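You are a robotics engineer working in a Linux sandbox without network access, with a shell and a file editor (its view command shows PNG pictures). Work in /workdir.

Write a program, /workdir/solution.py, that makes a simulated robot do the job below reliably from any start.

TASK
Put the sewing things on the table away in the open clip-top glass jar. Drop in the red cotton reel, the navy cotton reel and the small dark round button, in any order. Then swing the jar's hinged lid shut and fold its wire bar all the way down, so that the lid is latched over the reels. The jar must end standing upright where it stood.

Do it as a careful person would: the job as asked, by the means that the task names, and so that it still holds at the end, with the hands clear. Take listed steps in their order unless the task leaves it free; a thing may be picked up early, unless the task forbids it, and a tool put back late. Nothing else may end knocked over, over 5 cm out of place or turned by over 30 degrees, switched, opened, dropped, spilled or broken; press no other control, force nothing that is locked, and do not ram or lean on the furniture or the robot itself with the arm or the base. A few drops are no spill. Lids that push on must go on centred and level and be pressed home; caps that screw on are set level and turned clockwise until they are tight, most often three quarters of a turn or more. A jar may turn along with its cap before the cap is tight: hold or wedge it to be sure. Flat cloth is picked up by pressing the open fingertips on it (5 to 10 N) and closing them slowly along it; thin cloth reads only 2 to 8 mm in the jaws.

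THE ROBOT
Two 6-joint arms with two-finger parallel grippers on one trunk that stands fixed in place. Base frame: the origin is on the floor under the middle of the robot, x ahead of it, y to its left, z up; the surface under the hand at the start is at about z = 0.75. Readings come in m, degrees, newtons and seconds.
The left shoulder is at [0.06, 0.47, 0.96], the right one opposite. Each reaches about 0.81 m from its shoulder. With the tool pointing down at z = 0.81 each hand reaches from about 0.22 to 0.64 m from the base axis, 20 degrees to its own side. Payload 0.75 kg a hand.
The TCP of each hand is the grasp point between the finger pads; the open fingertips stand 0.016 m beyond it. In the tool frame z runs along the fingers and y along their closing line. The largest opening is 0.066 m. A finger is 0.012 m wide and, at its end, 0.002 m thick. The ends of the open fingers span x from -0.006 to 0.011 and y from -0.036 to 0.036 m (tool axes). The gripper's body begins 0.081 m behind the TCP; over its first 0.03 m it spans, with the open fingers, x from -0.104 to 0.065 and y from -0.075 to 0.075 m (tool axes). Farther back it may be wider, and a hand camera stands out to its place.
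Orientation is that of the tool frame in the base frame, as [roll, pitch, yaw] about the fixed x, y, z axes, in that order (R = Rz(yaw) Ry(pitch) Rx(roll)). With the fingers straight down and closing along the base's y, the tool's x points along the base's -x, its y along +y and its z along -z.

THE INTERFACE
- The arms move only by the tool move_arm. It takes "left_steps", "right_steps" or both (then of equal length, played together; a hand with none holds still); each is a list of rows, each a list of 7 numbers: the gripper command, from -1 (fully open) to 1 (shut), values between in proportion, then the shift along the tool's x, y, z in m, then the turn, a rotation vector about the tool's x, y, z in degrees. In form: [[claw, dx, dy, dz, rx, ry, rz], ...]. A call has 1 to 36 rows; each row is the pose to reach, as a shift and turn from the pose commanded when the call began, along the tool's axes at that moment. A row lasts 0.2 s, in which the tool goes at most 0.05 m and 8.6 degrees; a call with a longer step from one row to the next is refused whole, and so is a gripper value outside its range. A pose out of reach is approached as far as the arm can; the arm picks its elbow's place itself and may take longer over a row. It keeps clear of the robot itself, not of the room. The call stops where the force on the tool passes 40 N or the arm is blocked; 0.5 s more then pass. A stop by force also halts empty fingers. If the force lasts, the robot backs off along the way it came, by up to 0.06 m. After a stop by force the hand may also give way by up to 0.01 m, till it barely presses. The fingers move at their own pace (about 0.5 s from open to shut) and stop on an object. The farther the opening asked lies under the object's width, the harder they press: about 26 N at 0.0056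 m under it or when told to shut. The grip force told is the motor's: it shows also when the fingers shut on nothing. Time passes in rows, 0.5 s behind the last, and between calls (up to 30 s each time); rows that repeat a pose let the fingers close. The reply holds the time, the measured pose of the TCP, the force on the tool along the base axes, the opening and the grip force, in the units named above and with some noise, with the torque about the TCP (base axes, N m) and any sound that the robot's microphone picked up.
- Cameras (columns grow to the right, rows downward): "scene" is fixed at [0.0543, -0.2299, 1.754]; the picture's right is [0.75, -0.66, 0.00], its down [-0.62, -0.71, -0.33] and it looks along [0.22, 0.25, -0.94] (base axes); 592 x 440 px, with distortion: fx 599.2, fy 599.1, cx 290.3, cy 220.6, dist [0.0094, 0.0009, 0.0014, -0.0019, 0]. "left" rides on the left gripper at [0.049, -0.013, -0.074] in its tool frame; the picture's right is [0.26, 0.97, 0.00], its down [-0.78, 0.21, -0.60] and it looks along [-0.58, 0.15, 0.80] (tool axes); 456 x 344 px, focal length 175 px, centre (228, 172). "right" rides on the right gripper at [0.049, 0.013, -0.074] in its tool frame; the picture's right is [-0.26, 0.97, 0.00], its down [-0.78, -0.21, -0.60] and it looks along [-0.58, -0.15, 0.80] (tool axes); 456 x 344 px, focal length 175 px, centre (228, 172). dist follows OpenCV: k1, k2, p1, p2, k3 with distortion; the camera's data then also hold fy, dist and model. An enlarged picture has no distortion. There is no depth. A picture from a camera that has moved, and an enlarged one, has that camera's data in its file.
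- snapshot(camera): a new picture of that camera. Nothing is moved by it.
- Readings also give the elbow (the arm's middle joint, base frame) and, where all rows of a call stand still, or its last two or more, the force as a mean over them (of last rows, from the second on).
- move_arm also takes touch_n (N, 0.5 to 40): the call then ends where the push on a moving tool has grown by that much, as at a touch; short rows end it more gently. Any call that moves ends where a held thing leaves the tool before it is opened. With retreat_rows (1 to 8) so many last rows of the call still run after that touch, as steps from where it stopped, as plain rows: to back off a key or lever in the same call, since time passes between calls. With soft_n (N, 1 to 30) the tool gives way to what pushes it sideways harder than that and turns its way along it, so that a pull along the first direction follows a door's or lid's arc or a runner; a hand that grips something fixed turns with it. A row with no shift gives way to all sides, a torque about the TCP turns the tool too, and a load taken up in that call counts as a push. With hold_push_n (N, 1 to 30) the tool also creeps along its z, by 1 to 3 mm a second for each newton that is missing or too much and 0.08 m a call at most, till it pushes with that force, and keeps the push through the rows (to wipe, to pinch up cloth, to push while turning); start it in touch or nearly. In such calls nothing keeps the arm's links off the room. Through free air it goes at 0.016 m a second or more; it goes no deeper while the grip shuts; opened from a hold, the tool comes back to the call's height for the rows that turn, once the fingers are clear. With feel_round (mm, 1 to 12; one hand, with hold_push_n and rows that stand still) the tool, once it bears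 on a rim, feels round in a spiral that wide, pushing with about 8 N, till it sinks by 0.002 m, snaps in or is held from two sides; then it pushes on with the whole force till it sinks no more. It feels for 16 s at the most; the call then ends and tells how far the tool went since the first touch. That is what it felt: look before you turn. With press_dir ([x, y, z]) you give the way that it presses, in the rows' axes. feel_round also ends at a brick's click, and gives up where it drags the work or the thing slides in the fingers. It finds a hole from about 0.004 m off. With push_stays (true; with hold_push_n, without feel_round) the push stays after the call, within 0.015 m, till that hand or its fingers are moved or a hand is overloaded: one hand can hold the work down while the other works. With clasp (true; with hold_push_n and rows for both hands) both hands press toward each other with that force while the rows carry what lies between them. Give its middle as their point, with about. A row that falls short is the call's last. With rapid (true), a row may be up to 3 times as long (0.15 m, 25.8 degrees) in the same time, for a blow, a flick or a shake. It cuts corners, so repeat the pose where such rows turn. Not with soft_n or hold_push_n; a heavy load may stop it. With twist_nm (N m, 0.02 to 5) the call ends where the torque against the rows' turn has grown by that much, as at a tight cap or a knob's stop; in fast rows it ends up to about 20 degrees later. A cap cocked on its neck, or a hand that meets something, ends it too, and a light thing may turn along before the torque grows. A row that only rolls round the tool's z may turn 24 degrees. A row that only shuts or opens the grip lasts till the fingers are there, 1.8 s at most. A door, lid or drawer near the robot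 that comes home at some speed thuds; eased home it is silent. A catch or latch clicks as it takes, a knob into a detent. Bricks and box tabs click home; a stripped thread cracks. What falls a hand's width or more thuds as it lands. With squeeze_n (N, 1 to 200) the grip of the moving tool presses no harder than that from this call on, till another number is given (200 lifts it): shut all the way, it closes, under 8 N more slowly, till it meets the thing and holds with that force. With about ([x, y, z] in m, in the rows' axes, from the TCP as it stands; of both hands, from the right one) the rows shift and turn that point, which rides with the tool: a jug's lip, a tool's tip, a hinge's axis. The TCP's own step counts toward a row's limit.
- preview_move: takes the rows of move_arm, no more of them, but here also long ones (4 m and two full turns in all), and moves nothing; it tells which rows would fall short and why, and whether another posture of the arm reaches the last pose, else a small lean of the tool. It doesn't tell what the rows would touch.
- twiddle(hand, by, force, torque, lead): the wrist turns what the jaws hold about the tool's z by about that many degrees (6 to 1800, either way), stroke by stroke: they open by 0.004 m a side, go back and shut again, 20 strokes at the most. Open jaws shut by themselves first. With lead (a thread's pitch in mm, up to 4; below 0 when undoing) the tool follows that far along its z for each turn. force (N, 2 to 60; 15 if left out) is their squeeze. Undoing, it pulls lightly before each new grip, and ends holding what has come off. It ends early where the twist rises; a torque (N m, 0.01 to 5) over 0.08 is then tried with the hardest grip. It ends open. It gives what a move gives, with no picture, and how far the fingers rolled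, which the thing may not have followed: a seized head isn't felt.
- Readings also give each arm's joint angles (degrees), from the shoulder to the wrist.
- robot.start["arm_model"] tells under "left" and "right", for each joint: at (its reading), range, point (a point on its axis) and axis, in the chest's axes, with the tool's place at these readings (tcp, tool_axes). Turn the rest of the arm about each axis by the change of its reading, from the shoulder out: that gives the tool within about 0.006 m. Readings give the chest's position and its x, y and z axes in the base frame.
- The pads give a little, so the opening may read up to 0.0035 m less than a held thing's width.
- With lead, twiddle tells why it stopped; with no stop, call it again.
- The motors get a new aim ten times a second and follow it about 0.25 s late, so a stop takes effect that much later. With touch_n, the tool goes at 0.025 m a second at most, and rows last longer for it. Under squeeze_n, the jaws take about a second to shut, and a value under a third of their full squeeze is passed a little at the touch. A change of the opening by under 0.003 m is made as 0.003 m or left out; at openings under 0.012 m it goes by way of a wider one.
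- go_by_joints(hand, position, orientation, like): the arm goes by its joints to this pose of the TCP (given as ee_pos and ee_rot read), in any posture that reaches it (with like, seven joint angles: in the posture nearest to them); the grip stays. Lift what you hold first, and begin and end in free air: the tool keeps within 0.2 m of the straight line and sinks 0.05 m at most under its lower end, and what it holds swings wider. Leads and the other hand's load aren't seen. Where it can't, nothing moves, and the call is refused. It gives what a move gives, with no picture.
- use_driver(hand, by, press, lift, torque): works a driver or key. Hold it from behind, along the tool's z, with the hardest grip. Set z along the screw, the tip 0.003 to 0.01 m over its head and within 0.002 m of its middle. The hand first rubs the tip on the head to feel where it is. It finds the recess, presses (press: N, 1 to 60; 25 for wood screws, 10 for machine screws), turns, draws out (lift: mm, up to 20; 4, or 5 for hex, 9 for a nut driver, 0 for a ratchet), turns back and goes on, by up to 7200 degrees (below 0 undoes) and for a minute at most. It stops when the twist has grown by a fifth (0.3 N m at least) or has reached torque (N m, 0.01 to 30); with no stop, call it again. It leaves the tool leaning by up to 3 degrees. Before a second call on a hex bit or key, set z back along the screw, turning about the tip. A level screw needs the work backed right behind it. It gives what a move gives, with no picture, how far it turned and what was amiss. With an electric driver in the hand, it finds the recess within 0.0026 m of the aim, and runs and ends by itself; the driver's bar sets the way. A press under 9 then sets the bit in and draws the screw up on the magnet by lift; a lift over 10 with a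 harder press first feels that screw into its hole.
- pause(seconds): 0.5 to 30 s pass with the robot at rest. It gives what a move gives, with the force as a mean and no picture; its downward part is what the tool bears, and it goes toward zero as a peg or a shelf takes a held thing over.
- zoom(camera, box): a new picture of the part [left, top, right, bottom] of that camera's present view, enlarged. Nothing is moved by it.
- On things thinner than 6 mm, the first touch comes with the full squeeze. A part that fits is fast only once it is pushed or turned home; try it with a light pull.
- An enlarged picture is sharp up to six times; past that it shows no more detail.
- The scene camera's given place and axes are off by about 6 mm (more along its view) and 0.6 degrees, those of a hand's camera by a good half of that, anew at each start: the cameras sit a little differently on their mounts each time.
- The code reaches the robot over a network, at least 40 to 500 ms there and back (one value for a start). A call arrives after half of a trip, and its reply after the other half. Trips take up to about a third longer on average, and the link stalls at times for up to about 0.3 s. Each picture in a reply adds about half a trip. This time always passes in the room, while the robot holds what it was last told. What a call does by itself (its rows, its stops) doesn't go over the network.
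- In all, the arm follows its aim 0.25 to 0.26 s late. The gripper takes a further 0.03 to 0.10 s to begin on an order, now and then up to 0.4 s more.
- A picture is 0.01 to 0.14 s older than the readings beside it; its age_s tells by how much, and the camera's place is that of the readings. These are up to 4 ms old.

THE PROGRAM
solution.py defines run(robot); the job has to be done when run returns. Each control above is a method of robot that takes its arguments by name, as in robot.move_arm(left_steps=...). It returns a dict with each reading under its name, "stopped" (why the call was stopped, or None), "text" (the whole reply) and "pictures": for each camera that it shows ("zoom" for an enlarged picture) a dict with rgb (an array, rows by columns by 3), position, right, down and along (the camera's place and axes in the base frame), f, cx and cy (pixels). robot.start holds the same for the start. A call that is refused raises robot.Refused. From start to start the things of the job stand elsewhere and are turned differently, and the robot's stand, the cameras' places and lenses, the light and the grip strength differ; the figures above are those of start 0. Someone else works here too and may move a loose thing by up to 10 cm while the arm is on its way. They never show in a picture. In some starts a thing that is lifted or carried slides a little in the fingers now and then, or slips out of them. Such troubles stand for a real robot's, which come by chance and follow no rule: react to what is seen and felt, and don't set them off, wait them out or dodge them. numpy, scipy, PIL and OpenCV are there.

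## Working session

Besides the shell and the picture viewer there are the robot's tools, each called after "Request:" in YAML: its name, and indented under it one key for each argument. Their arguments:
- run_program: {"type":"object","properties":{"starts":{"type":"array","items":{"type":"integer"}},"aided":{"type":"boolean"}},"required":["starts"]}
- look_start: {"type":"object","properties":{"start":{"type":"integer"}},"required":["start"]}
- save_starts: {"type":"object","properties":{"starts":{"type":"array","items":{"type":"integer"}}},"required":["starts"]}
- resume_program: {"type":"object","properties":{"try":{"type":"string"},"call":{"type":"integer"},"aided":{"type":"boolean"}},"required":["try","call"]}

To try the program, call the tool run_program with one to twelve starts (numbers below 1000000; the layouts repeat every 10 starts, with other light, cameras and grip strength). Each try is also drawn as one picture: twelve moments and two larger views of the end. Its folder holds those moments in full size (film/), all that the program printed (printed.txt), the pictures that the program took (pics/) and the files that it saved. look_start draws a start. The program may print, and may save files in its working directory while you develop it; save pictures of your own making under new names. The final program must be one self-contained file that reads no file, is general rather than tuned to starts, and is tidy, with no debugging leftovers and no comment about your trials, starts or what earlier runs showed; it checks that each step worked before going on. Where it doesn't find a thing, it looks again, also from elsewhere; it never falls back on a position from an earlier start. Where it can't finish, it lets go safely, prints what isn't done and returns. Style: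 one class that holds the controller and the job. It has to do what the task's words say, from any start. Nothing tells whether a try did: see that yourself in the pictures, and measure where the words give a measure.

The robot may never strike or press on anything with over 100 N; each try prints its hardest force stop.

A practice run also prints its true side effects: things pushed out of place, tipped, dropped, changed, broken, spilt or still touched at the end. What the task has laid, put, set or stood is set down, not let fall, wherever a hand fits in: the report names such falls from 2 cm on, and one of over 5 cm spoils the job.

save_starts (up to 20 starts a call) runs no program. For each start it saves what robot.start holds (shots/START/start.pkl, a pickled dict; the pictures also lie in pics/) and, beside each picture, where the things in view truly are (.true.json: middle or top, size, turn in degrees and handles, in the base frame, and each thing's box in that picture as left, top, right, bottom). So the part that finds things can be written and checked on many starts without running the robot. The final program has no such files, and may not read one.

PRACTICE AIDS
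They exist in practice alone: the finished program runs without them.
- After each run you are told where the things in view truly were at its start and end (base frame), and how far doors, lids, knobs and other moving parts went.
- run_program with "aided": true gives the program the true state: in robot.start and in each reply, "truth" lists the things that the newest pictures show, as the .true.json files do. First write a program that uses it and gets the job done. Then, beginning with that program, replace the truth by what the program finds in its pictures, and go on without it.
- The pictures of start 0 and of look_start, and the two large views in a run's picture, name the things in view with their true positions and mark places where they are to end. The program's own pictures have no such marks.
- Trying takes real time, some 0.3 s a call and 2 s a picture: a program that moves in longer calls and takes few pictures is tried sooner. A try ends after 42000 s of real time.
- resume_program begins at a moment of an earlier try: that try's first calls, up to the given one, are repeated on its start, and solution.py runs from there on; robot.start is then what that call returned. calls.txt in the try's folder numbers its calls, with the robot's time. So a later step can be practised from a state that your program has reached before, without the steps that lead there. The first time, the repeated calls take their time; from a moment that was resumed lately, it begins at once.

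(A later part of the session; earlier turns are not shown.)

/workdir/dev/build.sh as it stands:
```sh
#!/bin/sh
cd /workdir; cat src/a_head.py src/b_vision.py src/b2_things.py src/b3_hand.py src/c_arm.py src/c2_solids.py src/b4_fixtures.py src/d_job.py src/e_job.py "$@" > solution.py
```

```bash
cd /workdir && cut -c1-260 runs/035_start5444/log.txt | grep -v "fit_jar\|mount" | head -150
```

```text
===== survey #0
#1 t272 mv l1 [0.3  0.45 1.1 ] err [-4.2  1.8 -0.4] 0.6 F 13 gap 0.0657 lid 115.0 bar 110.0 jar [0.374,-0.011,0.82] -36.0 tilt 0 red[0.359,0.006,0.769]/90 nav[0.38,-0.02,0.772]/0 coa[0.194,0.003,0.752]/0 spo[0.43,0.3,0.766]/ 
#3 t274 mv r1 [ 0.3  -0.45  1.1 ] err [ 2.1 -0.4 -3.1] 0.7 F 5 gap 0.0657  
   JAR (array([  0.3731,  -0.0102,   0.0084, 324.3217]), 115.0, np.float64(110.0))
TRAVEL left [0.41 0.23 1.12] [lean 0 to 0 yaw -30]
#14 t285 mv l12 [0.41 0.23 1.12] err [-1.  -1.3 -2.9] 0.6 F 24 gap 0.0657 han[0.6,0.1,0.833]/0 
#15 LOOK left  change [3.6 3.7 1.7] 3.1 errors [ 0.1 -0.1 -0.1 -0.9  0.9  2.7  7.3  3.4  0.7] matches [244, 253, 187] 
TRAVEL left [0.45 0.23 1.12] [lean 14 to -30 yaw -30]
#16 t289 mv l5 [0.45 0.23 1.12] err [1.4 0.4 0.1] 0.5 F 23 gap 0.0657  
#17 LOOK left  change [-0.3  0.3 -0.3] 0.1 errors [ 0.2 -0.1 -0.  -0.8  0.9  2.8  6.8  2.9  0.6] matches [261, 228, 163] 
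TRAVEL left [0.5  0.23 1.12] [lean 28 to -30 yaw -30]
#18 t293 mv l5 [0.5  0.23 1.12] err [-0.7 -0.8 -0.7] 0.2 F 24 gap 0.0657  
#19 LOOK left  change [-0.2  0.7  0.1] 0.0 errors [ 0.3 -0.1  0.  -0.9  0.9  2.9  6.4  3.2  1. ] matches [275, 227, 157] 
TRAVEL left [0.3  0.45 1.1 ] [lean 0 to 0 yaw -45]
#20 t298 mv l10 [0.3  0.45 1.1 ] err [-1.6  1.1  4.2] 1.4 F 14 gap 0.0657  
TRAVEL right [ 0.41 -0.23  1.12] [lean 0 to 0 yaw 30]
#21 t302 mv r12 [ 0.41 -0.23  1.12] err [-0.9  2.1  2.7] 0.5 F 22 gap 0.0657  
#22 LOOK right  change [-0.3  3.3  0.8] 3.4 errors [-0.6 -0.1 -0.1  3.  -1.6  0.9 -1.5 -4.6 -0.5] matches [433, 321, 265] 
TRAVEL right [ 0.45 -0.23  1.12] [lean 14 to 30 yaw 30]
#23 t306 mv r4 [ 0.45 -0.23  1.12] err [ 0.1  1.5 -0.4] 0.4 F 23 gap 0.0657  
#24 LOOK right  change [-0.1 -0.2 -0.4] 0.0 errors [-0.6 -0.1  0.   3.  -1.7  0.8 -2.  -4.5 -0.7] matches [425, 358, 309] 
TRAVEL right [ 0.5  -0.23  1.12] [lean 28 to 30 yaw 30]
#25 t310 mv r5 [ 0.5  -0.23  1.12] err [-0.5 -1.9 -1.6] 0.6 F 23 gap 0.0657  
#26 LOOK right  change [-0.1 -0.5 -0.2] 0.1 errors [-0.8 -0.1  0.1  3.  -1.8  0.7 -2.8 -4.  -0.7] matches [318, 252, 232] 
FIXTURES mill [array([0.6  , 0.102, 0.799]), array([0.6  , 0.102, 0.828]), array([0.6  , 0.14 , 0.925]), array([0.6  , 0.177, 0.944])] [('coffee m', [0.6, 0.157, 0.944]), ('hand cof', [0.6, 0.1, 0.833]), ('coffee m', [0.6, 0.075, 0.792])]
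FIXTURES dish [array([0.602, 0.302, 0.77 ])] [('walnut d', [0.6, 0.3, 0.768])]
FIXTURES green [array([0.804, 0.238, 0.767]), array([0.431, 0.301, 0.767])] [('sponge', [0.43, 0.3, 0.766])]
===== review #26
TRAVEL right [ 0.3  -0.45  1.1 ] [lean 0 to 0 yaw 45]
#27 t320 mv r10 [ 0.3  -0.45  1.1 ] err [ 2.7 -1.2  1.9] 1.5 F 14 gap 0.0657  
   JAR (array([  0.376 ,  -0.0089,   0.    , 324.3637]), 115.0, np.float64(110.0))
SEEN [('reel', array([ 0.74 , -0.182]), 0.33)] 8 ['button'] 
===== search #32
TRAVEL left [0.45 0.16 0.99] [lean 0 to 0 yaw 180]
#34 t332 mv l26 [0.45 0.16 0.99] err [-0.3 -1.8 -2. ] 0.2 F 21 gap 0.0657  
#35 LOOK left  change [ 1.3 -2.5  0.1] 0.5 errors [ 0.2 -0.  -0.3 -0.8  0.8  2.8  5.   2.7 -0.3] matches [334, 322, 246] 
SEEN [('button', array([0.1989, 0.0067]), 0.35)] 8 ['button'] 
===== rake_out #35
#36 grip right 0.0 -> 0.0 25.5  
TRAVEL left [0.3  0.45 1.1 ] [lean 0 to 0 yaw -45]
#38 t371 mv l26 [0.3  0.45 1.1 ] err [-0.6 -0.8  1.6] 0.7 F 13 gap 0.0657  
TRAVEL right [ 0.218  -0.0305  0.8043] [lean 40 to 144 yaw -114]
#41 t382 mv r43 [ 0.2204 -0.1151  0.8426] err [-0.5 -0.5  0.1] 0.3 F 7 gap 0.0  
#42 t384 mv r5 [ 0.218  -0.0305  0.8043] err [ 0.4 -0.4  0.4] 0.3 F 14 gap 0.0  
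#43 LOOK right  change [1.4 0.3 0.4] 0.2 errors [-0.8 -0.4  0.2  2.9 -1.8  0.6 -3.7 -2.7 -1.4] matches [10, 34, 43] 
#44 t387 mv r1 [ 0.2132 -0.0167  0.7937] err [ 0.4 -0.6  0. ] 0.2 F 15 gap 0.0  
#45 t388 mv r1 [ 0.2065 -0.0028  0.7823] err [-1.   0.  -1.4] 0.2 F 16 gap 0.0  
#46 LOOK right  change [ 0.4 -0.  -0.2] 0.1 errors [-0.9 -0.3  0.3  2.9 -1.9  0.6 -3.7 -2.7 -1.2] matches [1, 19, 23] 
#47 t390 mv r1 [0.2014 0.0088 0.7785] err [0.4 0.8 0.9] 0.1 F 16 gap 0.0  
#48 t392 mv r1 [0.197  0.0203 0.7763] err [-0.3 -0.3 -0.7] 0.3 F 16 gap 0.0  
#49 t393 mv r1 [0.197  0.0203 0.7683] err [-0.4 -0.2  0.5] 0.4 F 17 gap 0.0  
#50 t394 mv r1 [0.1965 0.0201 0.7668] err [ 0.1 -0.  -0.4] 0.1 F 16 gap 0.0  
#51 t395 mv r1 [0.1965 0.0201 0.7643] err [-0.1  0.2 -0.3] 0.1 F 17 gap 0.0  
#52 t396 mv r1 [0.1965 0.0201 0.762 ] err [0.3 1.  1.7] 0.2 F 21 gap 0.0  
#53 t397 mv r1 [0.1965 0.0201 0.7617] err [0.3 1.  2. ] 0.3 F 11 gap 0.0  
   pressed: tip z 0.7519
#54 t398 mv r1 [0.1968 0.0211 0.7657] err [-1.1 -1.4 -2.1] 0.5 F 11 gap 0.0  
#55 t400 mv r1 [0.1987 0.0125 0.7636] err [-2.4  2.   0.2] 0.6 F 19 gap 0.0 coa[0.195,-0.002,0.753]/0 
#56 t401 mv r1 [0.2017 0.0053 0.7636] err [-0.3 -0.3 -0.1] 0.4 F 18 gap 0.0 coa[0.2,-0.011,0.753]/0 
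#57 t402 mv r1 [ 0.2047 -0.0019  0.7636] err [ 0.6 -0.4  0.1] 0.3 F 18 gap 0.0 coa[0.204,-0.018,0.753]/0 
#58 t403 mv r1 [ 0.2077 -0.0091  0.7636] err [ 0.5  0.2 -0.1] 0.3 F 19 gap 0.0 coa[0.206,-0.025,0.753]/0 
#59 t404 mv r1 [ 0.2106 -0.0163  0.7636] err [ 0.   0.4 -0.1] 0.3 F 18 gap 0.0 coa[0.209,-0.031,0.752]/0 
#60 t406 mv r1 [ 0.2136 -0.0234  0.7636] err [1.2 0.6 0. ] 0.4 F 16 gap 0.0 coa[0.213,-0.038,0.753]/0 
#61 t407 mv r1 [ 0.2166 -0.0306  0.7636] err [-1.  -0.  -0.3] 0.3 F 18 gap 0.0 coa[0.214,-0.046,0.753]/0 
#62 t408 mv r1 [ 0.2196 -0.0378  0.7636] err [ 0.1 -0.5 -0.2] 0.1 F 18 gap 0.0 coa[0.218,-0.053,0.753]/0 
#63 t409 mv r1 [ 0.2225 -0.045   0.7636] err [-0.3  0.6 -0.1] 0.2 F 17 gap 0.0 coa[0.221,-0.059,0.753]/0 
#64 t410 mv r1 [ 0.2208 -0.0398  0.7771] err [ 0.4 -2.1 -1.8] 0.6 F 10 gap 0.0 coa[0.22,-0.06,0.752]/0 
#65 t412 mv r1 [ 0.2194 -0.0351  0.7907] err [0.4 0.7 0.1] 0.1 F 9 gap 0.0  
#66 t413 mv r1 [ 0.218  -0.0305  0.8043] err [-0.9 -0.6 -0.2] 0.2 F 9 gap 0.0  
===== review #66
#67 t414 mv r1 [ 0.2134 -0.0352  0.8181] err [-0.1  0.5 -1. ] 0.3 F 18 gap 0.0  
#68 t416 mv r1 [ 0.2097 -0.0393  0.832 ] err [0.5 0.3 1. ] 0.2 F 18 gap 0.0  
#69 t417 mv r1 [ 0.206  -0.0433  0.846 ] err [ 0.1 -1.  -0.1] 0.3 F 16 gap 0.0  
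#70 t419 mv r1 [ 0.2023 -0.0474  0.86  ] err [-0.4 -0.1 -0.5] 0.3 F 15 gap 0.0  
TRAVEL right [ 0.3  -0.45  1.1 ] [lean 0 to 0 yaw 45]
#73 t430 mv r45 [ 0.3  -0.45  1.1 ] err [1.  1.2 2.7] 0.7 F 14 gap 0.0  
   JAR (array([  0.376 ,  -0.0089,   0.    , 324.369 ]), 115.0, np.float64(110.0))
SEEN [('button', array([ 0.2214, -0.0582]), 0.46), ('reel', array([ 0.74 , -0.182]), 0.33)] 8 ['button'] 
===== reach_for #78 right button cost 6.5
#79 grip right 0.066 -> 0.0657 0.1  
TRAVEL right [ 0.2186 -0.0582  0.846 ] [lean 0 to 0 yaw 180]
#82 t449 mv r18 [ 0.2186 -0.0582  0.936 ] err [ 0.5 -0.3 -1.7] 0.3 F 14 gap 0.0657  
#83 t451 mv r4 [ 0.2186 -0.0582  0.846 ] err [-1.9 -0.5  2.5] 0.4 F 16 gap 0.0657  
#84 LOOK right  change [ 0.4  0.  -0.6] 0.9 errors [-1.3 -0.1  0.3  3.1 -1.4  0.3 -4.7  0.9  0.3] matches [132, 303, 283] 
   spot button (array([ 0.223 , -0.0583,  0.7525]), array([ 1.6, -0.1,  0. ]), 0.64)
#85 grip right 0.044 -> 0.0436 0.0  
#86 t455 mv r1 [ 0.2202 -0.0583  0.846 ] err [ 0.3  0.1 -0.8] 0.1 F 15 gap 0.0436  
#87 t456 mv r1 [ 0.2204 -0.0583  0.8336] err [ 0.5 -1.4 -2.6] 0.1 F 5 gap 0.0436  
#88 t458 mv r1 [ 0.2202 -0.0583  0.822 ] err [ 0.5 -1.4 -0.6] 0.5 F 6 gap 0.0436  
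#89 LOOK right  change [0.4 0.3 0.2] 0.1 errors [-1.3 -0.1  0.3  3.1 -1.3  0.2 -4.2  1.4  0.3] matches [85, 233, 288] 
   spot button (array([ 0.2228, -0.0585,  0.7525]), array([-0.2, -0.2,  0. ]), 0.63)
#90 t460 mv r1 [ 0.22   -0.0585  0.818 ] err [-0.1  1.8  0.1] 0.4 F 6 gap 0.0436  
#91 t462 mv r1 [ 0.22   -0.0577  0.8001] err [-1.  -0.3  0.7] 0.4 F 5 gap 0.0436  
#92 t463 mv r1 [ 0.22   -0.0585  0.782 ] err [-1.2 -2.1 -1.2] 0.7 F 8 gap 0.0436  
#93 LOOK right  change [ 0.2 -0.3  0.1] 0.1 errors [-1.3 -0.1  0.3  3.1 -1.3  0.2 -4.2  1.2  0.4] matches [18, 90, 115] 
   spot button (array([ 0.2229, -0.0589,  0.7525]), array([ 0.1, -0.3,  0. ]), 0.62)
#94 t466 mv r1 [ 0.2201 -0.0589  0.778 ] err [0.5 0.5 0.5] 0.1 F 9 gap 0.0436  
#95 t467 mv r1 [ 0.2201 -0.0589  0.77  ] err [ 0.8  0.9 -0.3] 0.3 F 8 gap 0.0436  
===== pick #95 right button cost 6.5
#96 t468 mv r1 [ 0.2209 -0.058   0.7677] err [-0.3 -1.1 -0.2] 0.4 F 6 gap 0.0436  
#97 t469 mv r1 [ 0.2209 -0.058   0.7655] err [ 0.  -0.5  1.1] 0.3 F 12 gap 0.0437  
#98 t470 mv r1 [ 0.2209 -0.058   0.7646] err [ 0. -0.  2.] 0.2 F 14 gap 0.0445  
   pressed: tip z 0.7506
#99 grip right 0.0 -> 0.0226 33.1 coa[0.221,-0.062,0.753]/1 
#100 t473 mv r1 [ 0.2214 -0.0595  0.7765] err [ 0.1  1.5 -3.2] 0.4 F 11 gap 0.0225 coa[0.221,-0.061,0.759]/1 
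#101 t475 mv r1 [ 0.2215 -0.0585  0.7977] err [0.7 2.7 0.9] 0.6 F 10 gap 0.0225 coa[0.221,-0.058,0.785]/2 
#102 t476 mv r1 [ 0.2214 -0.059   0.8221] err [-0.2 -0.1 -1.2] 0.2 F 10 gap 0.0225 coa[0.22,-0.062,0.807]/1 
#103 t478 mv r1 [ 0.2214 -0.0595  0.8465] err [-0.3 -0.9  0.2] 0.1 F 9 gap 0.0225 coa[0.22,-0.063,0.833]/1 
===== deliver #103 right
TRAVEL right [ 0.3784 -0.0246  0.9785] [lean 20 to 96 yaw -74]
#104 t481 mv r5 [ 0.1955 -0.1256  0.9267] err [2.  3.  1.6] 0.3 F 16 gap 0.0225 coa[0.196,-0.125,0.915]/1 
#108 t497 mv r59 [ 0.3784 -0.0246  0.9785] err [-0.8 -0.1 -0.7] 0.2 F 21 gap 0.0225 coa[0.375,-0.021,0.966]/20 
#109 LOOK right  change [-1.  -0.2  1.2] 0.1 errors [-1.2 -0.3  0.2  3.  -1.   0.5 -4.   1.1  0.1] matches [112, 210, 140] 
   shows_jar True
#110 t500 mv r1 [ 0.3769 -0.0218  0.9618] err [ 1.8 -0.2  1.1] 0.6 F 7 gap 0.0225 coa[0.377,-0.018,0.95]/20 
#111 t502 mv r1 [ 0.3772 -0.0187  0.9445] err [ 0.1 -1.1 -0.2] 0.3 F 7 gap 0.0225 coa[0.376,-0.016,0.931]/20 
#112 t503 mv r1 [ 0.3775 -0.0156  0.9273] err [-0.9  0.5 -0.4] 0.4 F 7 gap 0.0225 coa[0.375,-0.011,0.914]/19 
#113 LOOK right  change [-0.5  0.1 -0.1] 0.2 errors [-1.1 -0.3  0.3  2.8 -1.1  0.6 -4.5  1.3 -0. ] matches [79, 161, 127] coa[0.375,-0.011,0.913]/19
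#114 t506 mv r1 [ 0.3766 -0.0129  0.9132] err [-0.3  0.3 -0.5] 0.3 F 7 gap 0.0225 coa[0.375,-0.009,0.899]/20 
#115 t507 mv r1 [ 0.377  -0.0107  0.8997] err [-0.7  1.4  0.7] 0.4 F 6 gap 0.0225 coa[0.375,-0.006,0.887]/20 
#116 grip right 0.0345 -> 0.0345 0.0 red[0.357,0.004,0.769]/90 coa[0.377,0.016,0.757]/180 HEARD:thud
#117 t510 mv r1 [ 0.3769 -0.0145  0.9256] err [ 0.3 -0.8 -3.2] 0.5 F 8 gap 0.0345  
#118 t512 mv r1 [ 0.3776 -0.0195  0.9521] err [ 0.7  0.2 -0.4] 0.4 F 9 gap 0.0345  
#119 t514 mv r1 [ 0.3784 -0.0246  0.9785] err [ 0.4  0.2 -0.1] 0.7 F 8 gap 0.0345  
===== review #119
TRAVEL right [ 0.3  -0.45  1.1 ] [lean 0 to 0 yaw 45]
#122 t525 mv r41 [ 0.3  -0.45  1.1 ] err [-0.5 -0.5  2.4] 0.5 F 13 gap 0.0345  
   JAR (array([  0.376 ,  -0.0089,   0.    , 324.3678]), 115.0, np.float64(110.0))
SEEN [('reel', array([ 0.7391, -0.1878]), 0.33)] 8 ['button'] 
   floor_changed True
===== shut_lid #127
PUSH left 2.9 [lean 24 to -45 yaw 87]
#128 grip left 0.0 -> 0.0 26.2  
TRAVEL left [0.2689 0.0768 0.9931] [lean 24 to -81 yaw 52]
#131 t545 mv l37 [0.2689 0.0768 0.9931] err [ 1.2 -0.2  2.1] 0.5 F 9 gap 0.0  
#132 LOOK left  change [-2.2  1.9 -0.2] 0.3 errors [-0.2 -0.1  0.  -0.8  0.6  2.4  6.   5.   0.8] matches [336, 250, 217] 
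   shows_jar True
#133 t548 mv l1 [0.2682 0.078  0.9794] err [-1.6 -0.   0.2] 0.3 F 8 gap 0.0  
#134 t550 mv l1 [0.2686 0.0774 0.9638] err [-0.2  0.3 -1. ] 0.1 F 8 gap 0.0  
#135 t551 mv l1 [0.2689 0.0768 0.9481] err [-0.1 -0.   1.1] 0.3 F 7 gap 0.0  
#136 LOOK left  change [-0.   0.1 -0. ] 0.0 errors [-0.2 -0.1  0.1 -0.9  0.5  2.4  6.   5.1  0.8] matches [203, 190, 152] 
#137 t555 mv l1 [0.2825 0.0671 0.9565] err [ 1.   0.1 -2.4] 0.5 F 16 gap 0.0  
#138 t556 mv l1 [0.2962 0.0573 0.9638] err [-0.9  0.2  0.7] 0.3 F 16 gap 0.0 lid 106.6 
#139 t558 mv l1 [0.3067 0.0498 0.9723] err [-1.7 -1.  -1. ] 0.3 F 17 gap 0.0 lid 98.7 
#140 t559 mv l1 [0.3184 0.0414 0.9781] err [ 0.8  0.6 -0.7] 0.5 F 17 gap 0.0 lid 90.3 
#141 t560 mv l1 [0.3308 0.0325 0.9809] err [ 0.6 -0.1 -0.2] 0.2 F 19 gap 0.0 lid 80.3 
#142 t562 mv l1 [0.3434 0.0235 0.9806] err [-0.9 -0.2  0.1] 0.4 F 19 gap 0.0 lid 69.6 
#143 t563 mv l1 [0.3557 0.0147 0.9773] err [ 0.4  0.6 -1.3] 0.3 F 20 gap 0.0 lid 57.4 
#144 t565 mv l1 [0.3672 0.0064 0.971 ] err [1.3 0.1 0.4] 0.5 F 20 gap 0.0 lid 46.4 bar 109.9 
#145 t566 mv l1 [0.376  0.     0.9608] err [ 0.6 -0.7  0.6] 0.3 F 19 gap 0.0 lid 35.4 
```

View /workdir/runs/035_start5444/film.png

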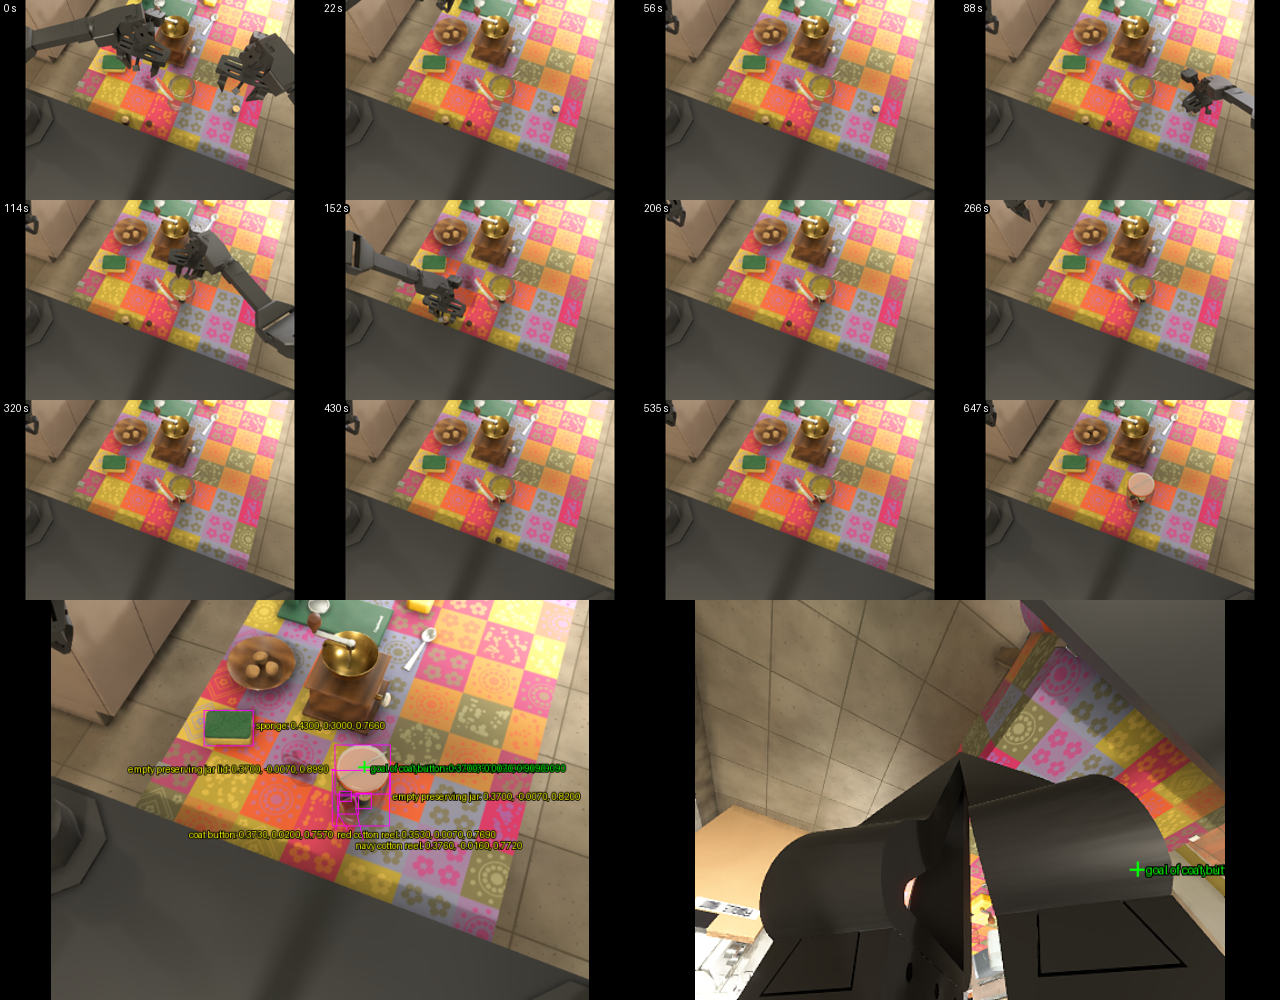

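```bash
cd /workdir; cut -c1-260 runs/035_start5444/log.txt | grep -v "fit_jar\|mount" | tail -n +150
```

```text
#145 t566 mv l1 [0.376  0.     0.9608] err [ 0.6 -0.7  0.6] 0.3 F 19 gap 0.0 lid 35.4 
#146 t567 mv l1 [ 0.3812 -0.0037  0.9481] err [-1.   0.2  0.2] 0.4 F 19 gap 0.0 lid 24.8 
#147 LOOK left  change [0.4 0.3 0.2] 0.0 errors [-0.1 -0.2  0.1 -0.8  0.6  2.5  6.   5.   0.8] matches [273, 278, 247] lid 24.3
#148 t570 mv l1 [ 0.3824 -0.0044  0.9419] err [ 1.3 -1.3  3. ] 0.7 F 7 gap 0.0 lid 20.8 
#149 t572 mv l1 [ 0.3841 -0.0057  0.9353] err [-0.6  0.5 -2.4] 0.6 F 4 gap 0.0 lid 11.1 
#150 t573 mv l1 [ 0.3841 -0.0057  0.9279] err [-0.3 -0.1 -0.3] 0.1 F 7 gap 0.0 lid 6.1 
#151 t574 mv l1 [ 0.3847 -0.0062  0.9228] err [-0.1 -0.2  2.1] 0.1 F 8 gap 0.0 lid 3.5 
#152 t575 mv l1 [ 0.3846 -0.0064  0.9229] err [ 0.2 -0.1  0.1] 0.1 F 7 gap 0.0 lid 1.8 
#153 t576 mv l1 [ 0.3846 -0.0064  0.921 ] err [ 0.8 -0.1 -0. ] 0.3 F 9 gap 0.0 lid -0.0 coa[0.377,0.016,0.758]/180 HEARD:thud
#154 t577 mv l1 [ 0.3846 -0.0064  0.919 ] err [ 1.5 -1.   2.2] 0.8 F 19 gap 0.0 jar [0.374,-0.012,0.82] -36.0 tilt 1 red[0.357,0.004,0.77]/89 nav[0.381,-0.02,0.772]/1 coa[0.377,0.016,0.758]/179 
#155 t578 mv l1 [ 0.3846 -0.0064  0.9192] err [ 0.7 -0.   1.7] 0.4 F 12 gap 0.0 jar [0.374,-0.011,0.82] -36.0 tilt 0 red[0.357,0.004,0.769]/90 nav[0.38,-0.02,0.772]/0 coa[0.377,0.016,0.757]/180 
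   pressed: tip z 0.9071
===== review #155
#156 t580 mv l1 [ 0.3854 -0.0064  0.9409] err [ -2.3   2.  -10.2] 1.7 F 9 gap 0.0  
#157 t582 mv l1 [ 0.3854 -0.0064  0.9609] err [-0.4 -0.9  1.2] 0.3 F 8 gap 0.0  
#158 t583 mv l1 [ 0.3854 -0.0064  0.9809] err [0.6 0.2 0.7] 0.4 F 9 gap 0.0  
TRAVEL left [0.3  0.45 1.1 ] [lean 0 to 0 yaw -45]
#161 t593 mv l36 [0.3  0.45 1.1 ] err [-0.9  0.3  0.9] 0.3 F 15 gap 0.0  
   JAR (array([  0.3759,  -0.0095,   0.    , 324.8963]), 0.0, np.float64(110.0))
SEEN [('reel', array([ 0.74 , -0.182]), 0.33)] 8 [] 
===== fold_bar #166
PUSH right 1.7 [lean 40 to 150 yaw 7]
#167 grip right 0.0 -> 0.0 22.2  
TRAVEL right [ 0.4696 -0.0812  0.9628] [lean 40 to 115 yaw -28]
#169 t606 mv r26 [ 0.4696 -0.0812  0.9628] err [ 0.5  1.  -0.4] 0.2 F 23 gap 0.0  
#170 LOOK right  change [ 0.7 -0.5  0.4] 0.4 errors [-1.3 -0.3  0.3  2.8 -1.4  0.4 -5.9  1.7  0.6] matches [173, 177, 139] 
   shows_jar True
#171 t610 mv r1 [ 0.4643 -0.0766  0.9478] err [ 0.5  0.2 -2.2] 0.6 F 26 gap 0.0  
#172 t611 mv r1 [ 0.4578 -0.0726  0.9328] err [-1.3  1.6 -2.2] 0.2 F 28 gap 0.0  
#173 t613 mv r1 [ 0.4514 -0.0685  0.9179] err [-0.2 -0.4 -1.1] 0.4 F 23 gap 0.0  
#174 LOOK right  change [ 0.3 -0.2  0. ] 0.1 errors [-1.3 -0.3  0.3  2.8 -1.4  0.5 -5.8  1.5  0.6] matches [195, 177, 156] 
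#175 t616 mv r1 [ 0.4509 -0.0684  0.9099] err [0.2 0.5 5.2] 0.5 F 7 gap 0.0  
#176 t617 mv r1 [ 0.4503 -0.0677  0.9029] err [ 0.9 -0.8  1.6] 0.2 F 6 gap 0.0 bar 107.4 
#177 t618 mv r1 [ 0.4516 -0.0686  0.8979] err [-0.1 -0.3 -0.4] 0.4 F 7 gap 0.0 bar 93.7 jar [0.373,-0.011,0.82] -36.0 tilt 0 red[0.356,0.004,0.769]/90 nav[0.38,-0.019,0.772]/0 coa[0.376,0.017,0.757]/180 
#178 t619 mv r1 [ 0.4522 -0.069   0.8927] err [-0.5  0.3  0.5] 0.5 F 6 gap 0.0 bar 86.5 
#179 t620 mv r1 [ 0.4521 -0.069   0.8874] err [-0.6  0.4 -0.6] 0.2 F 7 gap 0.0 bar 76.1 
#180 t621 mv r1 [ 0.4513 -0.0684  0.8822] err [-0.4 -0.6  0.1] 0.2 F 6 gap 0.0 bar 69.0 
#181 t622 mv r1 [ 0.4499 -0.0674  0.8772] err [ 0.6 -0.3 -0.6] 0.2 F 7 gap 0.0 bar 59.7 
#182 t623 mv r1 [ 0.4478 -0.066   0.8726] err [-0.4 -0.2  0.2] 0.2 F 6 gap 0.0 bar 33.5 
#183 t624 mv r1 [ 0.4452 -0.0641  0.8684] err [ 0.  -0.3 -0.4] 0.0 F 6 gap 0.0 bar 6.4 
#184 t626 mv r1 [ 0.4425 -0.0622  0.8649] err [ 0.2 -0.   0.2] 0.0 F 7 gap 0.0  
#185 t627 mv r1 [ 0.4403 -0.0607  0.8616] err [1.  0.7 0.3] 0.1 F 6 gap 0.0  
#186 t628 mv r1 [ 0.4376 -0.0588  0.8587] err [ 0.2 -0.7 -1.9] 0.2 F 15 gap 0.0  
#187 t629 mv r1 [ 0.4345 -0.0566  0.856 ] err [-0.9 -0.  -0.2] 0.5 F 22 gap 0.0  
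#188 t630 mv r1 [ 0.431  -0.0541  0.8537] err [ 2.5 -2.   1.1] 0.6 F 23 gap 0.0 bar 6.2 
#189 t631 mv r1 [ 0.4297 -0.0533  0.8522] err [ 3.1 -1.3  3.1] 0.6 F 19 gap 0.0 bar 5.8 jar [0.373,-0.01,0.82] -35.0 tilt 0 red[0.355,0.005,0.769]/90 nav[0.379,-0.019,0.772]/0 coa[0.376,0.018,0.757]/180 
#190 t632 mv r1 [ 0.4285 -0.0524  0.8507] err [1.9 1.1 3.4] 0.6 F 12 gap 0.0 bar -0.0 jar [0.372,-0.008,0.82] -35.0 tilt 0 red[0.355,0.006,0.769]/90 nav[0.378,-0.017,0.772]/0 coa[0.375,0.019,0.757]/180 HEARD:click
===== review #190
#191 t634 mv r1 [ 0.4463 -0.0635  0.8541] err [-7.7  3.5 -5.7] 1.1 F 21 gap 0.0 jar [0.37,-0.007,0.82] -35.0 tilt 0 red[0.353,0.007,0.769]/90 nav[0.376,-0.016,0.772]/0 coa[0.373,0.02,0.757]/180 
#192 t635 mv r1 [ 0.4621 -0.0756  0.8541] err [ 1.   0.4 -0.2] 0.2 F 22 gap 0.0  
#193 t637 mv r1 [ 0.478  -0.0878  0.8541] err [-0.4  0.4  0. ] 0.2 F 24 gap 0.0  
TRAVEL right [ 0.3  -0.45  1.1 ] [lean 0 to 0 yaw 45]
#195 t643 mv r23 [ 0.3  -0.45  1.1 ] err [ 0.5 -3.1  3.1] 0.7 F 13 gap 0.0  
   JAR (array([  0.3714,  -0.0056,   0.    , 325.4409]), 0.0, np.float64(0.0))
SEEN [('reel', array([ 0.74 , -0.182]), 0.33)] 8 [] 
END 200 calls lid -0.0 bar -0.0 jar [0.37,-0.007,0.82] -35.0 tilt 0 red[0.353,0.007,0.769]/90 nav[0.376,-0.016,0.772]/0 coa[0.373,0.02,0.757]/180 spo[0.43,0.3,0.766]/ han[0.6,0.1,0.833]/0
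```

```bash
cd /workdir && cat dev/ok.py; python dev/ok.py runs/029* runs/030* runs/031* runs/032* runs/034* | cut -c1-200
```

```text
# verdict from the traced truth
import sys,re,math
for d in sys.argv[1:]:
    L=open(d+'/log.txt').read(); l=L.strip().split('\n')[-1]
    g=lambda k:[float(x) for x in re.search(k+r' ?\[(.*?)\]',l)[1].split(',')]
    j=g('jar'); j0=[float(x) for x in re.search(r'jar \[(.*?)\]',L)[1].split(',')]
    ins=[math.hypot(g(k)[0]-j[0],g(k)[1]-j[1])<.042 for k in ('red','nav','coa')]
    lid,bar=(float(re.search(k+r' (\S+)',l)[1]) for k in ('lid','bar'))
    ev=[x[6:70] for x in L.split('\n') if x.startswith('!!!!!')]
    st=' '.join(f"{k}x{L.count('===== '+k)}" for k,n in (('search',0),('set_down',0),('reach_for',3),('fold_bar',1),('shut_lid',1)) if L.count('===== '+k)>n)
    print(d[5:],'OK ' if all(ins) and abs(lid)<1 and bar<1 else 'BAD',l.split()[1],f'jar moved {1e3*math.hypot(j[0]-j0[0],j[1]-j0[1]):.0f}',st,'failedlooks',L.count('FAILED'),'tilt' if re.search(r'tilt ([2-9]|\d\d)',L) else '',ev)
029_start100 OK  227 jar moved 0  failedlooks 0  []
029_start101 OK  243 jar moved 0 searchx1 reach_forx4 failedlooks 0  ["reach_for the reel isn't where it was seen"]
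029_start102 OK  229 jar moved 0  failedlooks 0  []
029_start103 OK  229 jar moved 0  failedlooks 0  []
029_start104 OK  238 jar moved 0  failedlooks 0  []
029_start105 OK  230 jar moved 0  failedlooks 1  []
029_start106 OK  225 jar moved 0  failedlooks 0  []
029_start107 OK  271 jar moved 1 set_downx1 reach_forx4 failedlooks 0  []
029_start108 OK  226 jar moved 1  failedlooks 1  []
029_start109 OK  233 jar moved 1  failedlooks 0  []
030_start110 OK  231 jar moved 0  failedlooks 0  []
030_start111 OK  228 jar moved 0  failedlooks 0  []
030_start112 OK  242 jar moved 0 reach_forx4 failedlooks 0  ["reach_for the reel isn't where it was seen"]
030_start113 OK  250 jar moved 1 reach_forx4 failedlooks 0  ["reach_for the reel isn't where it was seen"]
030_start114 OK  230 jar moved 1  failedlooks 0  []
030_start115 OK  245 jar moved 1  failedlooks 1  []
030_start116 OK  228 jar moved 0  failedlooks 0  []
030_start117 OK  272 jar moved 2 set_downx1 reach_forx4 failedlooks 0  []
030_start118 OK  228 jar moved 1  failedlooks 1  []
030_start119 OK  227 jar moved 1  failedlooks 0  []
031_start120 OK  246 jar moved 0 reach_forx4 failedlooks 0  ["reach_for the reel isn't where it was seen"]
031_start121 OK  226 jar moved 0  failedlooks 0  []
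031_start122 OK  228 jar moved 1  failedlooks 0  []
031_start123 OK  259 jar moved 0 searchx1 reach_forx4 failedlooks 0  ["reach_for the reel isn't where it was seen"]
031_start124 OK  234 jar moved 0 searchx1 failedlooks 1  []
031_start125 OK  232 jar moved 1  failedlooks 0  []
031_start126 OK  230 jar moved 1  failedlooks 0  []
031_start127 OK  275 jar moved 1 set_downx1 reach_forx4 failedlooks 0  ['ERROR review Traceback (most recent call last):']
031_start128 OK  245 jar moved 0 searchx1 reach_forx4 failedlooks 0  ["reach_for the reel isn't where it was seen"]
031_start129 OK  228 jar moved 1  failedlooks 1  []
032_start130 OK  229 jar moved 1  failedlooks 0  []
032_start131 OK  220 jar moved 0  failedlooks 0  []
032_start132 OK  237 jar moved 0 reach_forx4 failedlooks 0  ["reach_for the reel isn't where it was seen"]
032_start133 OK  225 jar moved 0  failedlooks 0  []
032_start134 OK  235 jar moved 0  failedlooks 0  []
032_start135 OK  228 jar moved 1  failedlooks 1  []
032_start136 OK  226 jar moved 1  failedlooks 0  []
032_start137 OK  291 jar moved 1 set_downx1 reach_forx5 failedlooks 0  ["reach_for the button isn't where it was seen"]
032_start138 OK  228 jar moved 1  failedlooks 0  []
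032_start139 OK  232 jar moved 1  failedlooks 0  []
034_start143 OK  232 jar moved 0  failedlooks 0  []
034_start144 OK  237 jar moved 0  failedlooks 0  []
034_start5444 OK  238 jar moved 0  failedlooks 0  []
```

```bash
cd /workdir && dev/build.sh && python dev/lint.py; cp solution.py tmp/solution_v3.py; grep -n "open(\|pickle\|truth\|log(" solution.py; wc -l solution.py; python -c "import solution"
```

```text
unused ['__init__']
undefined {'setback'}
unknown attrs set()
no doc: ['unit', 'heading', 'read', 'lab', 'disc_mean', 'closed', 'bar_outline', 'shoulder', 'angle_between', 'thing_solid', 'opening_for', 'cheapest', 'run', '__init__', 'joints', 'left_to_do']
1547
311:    ratio = np.log(b / a)
1546 solution.py
```

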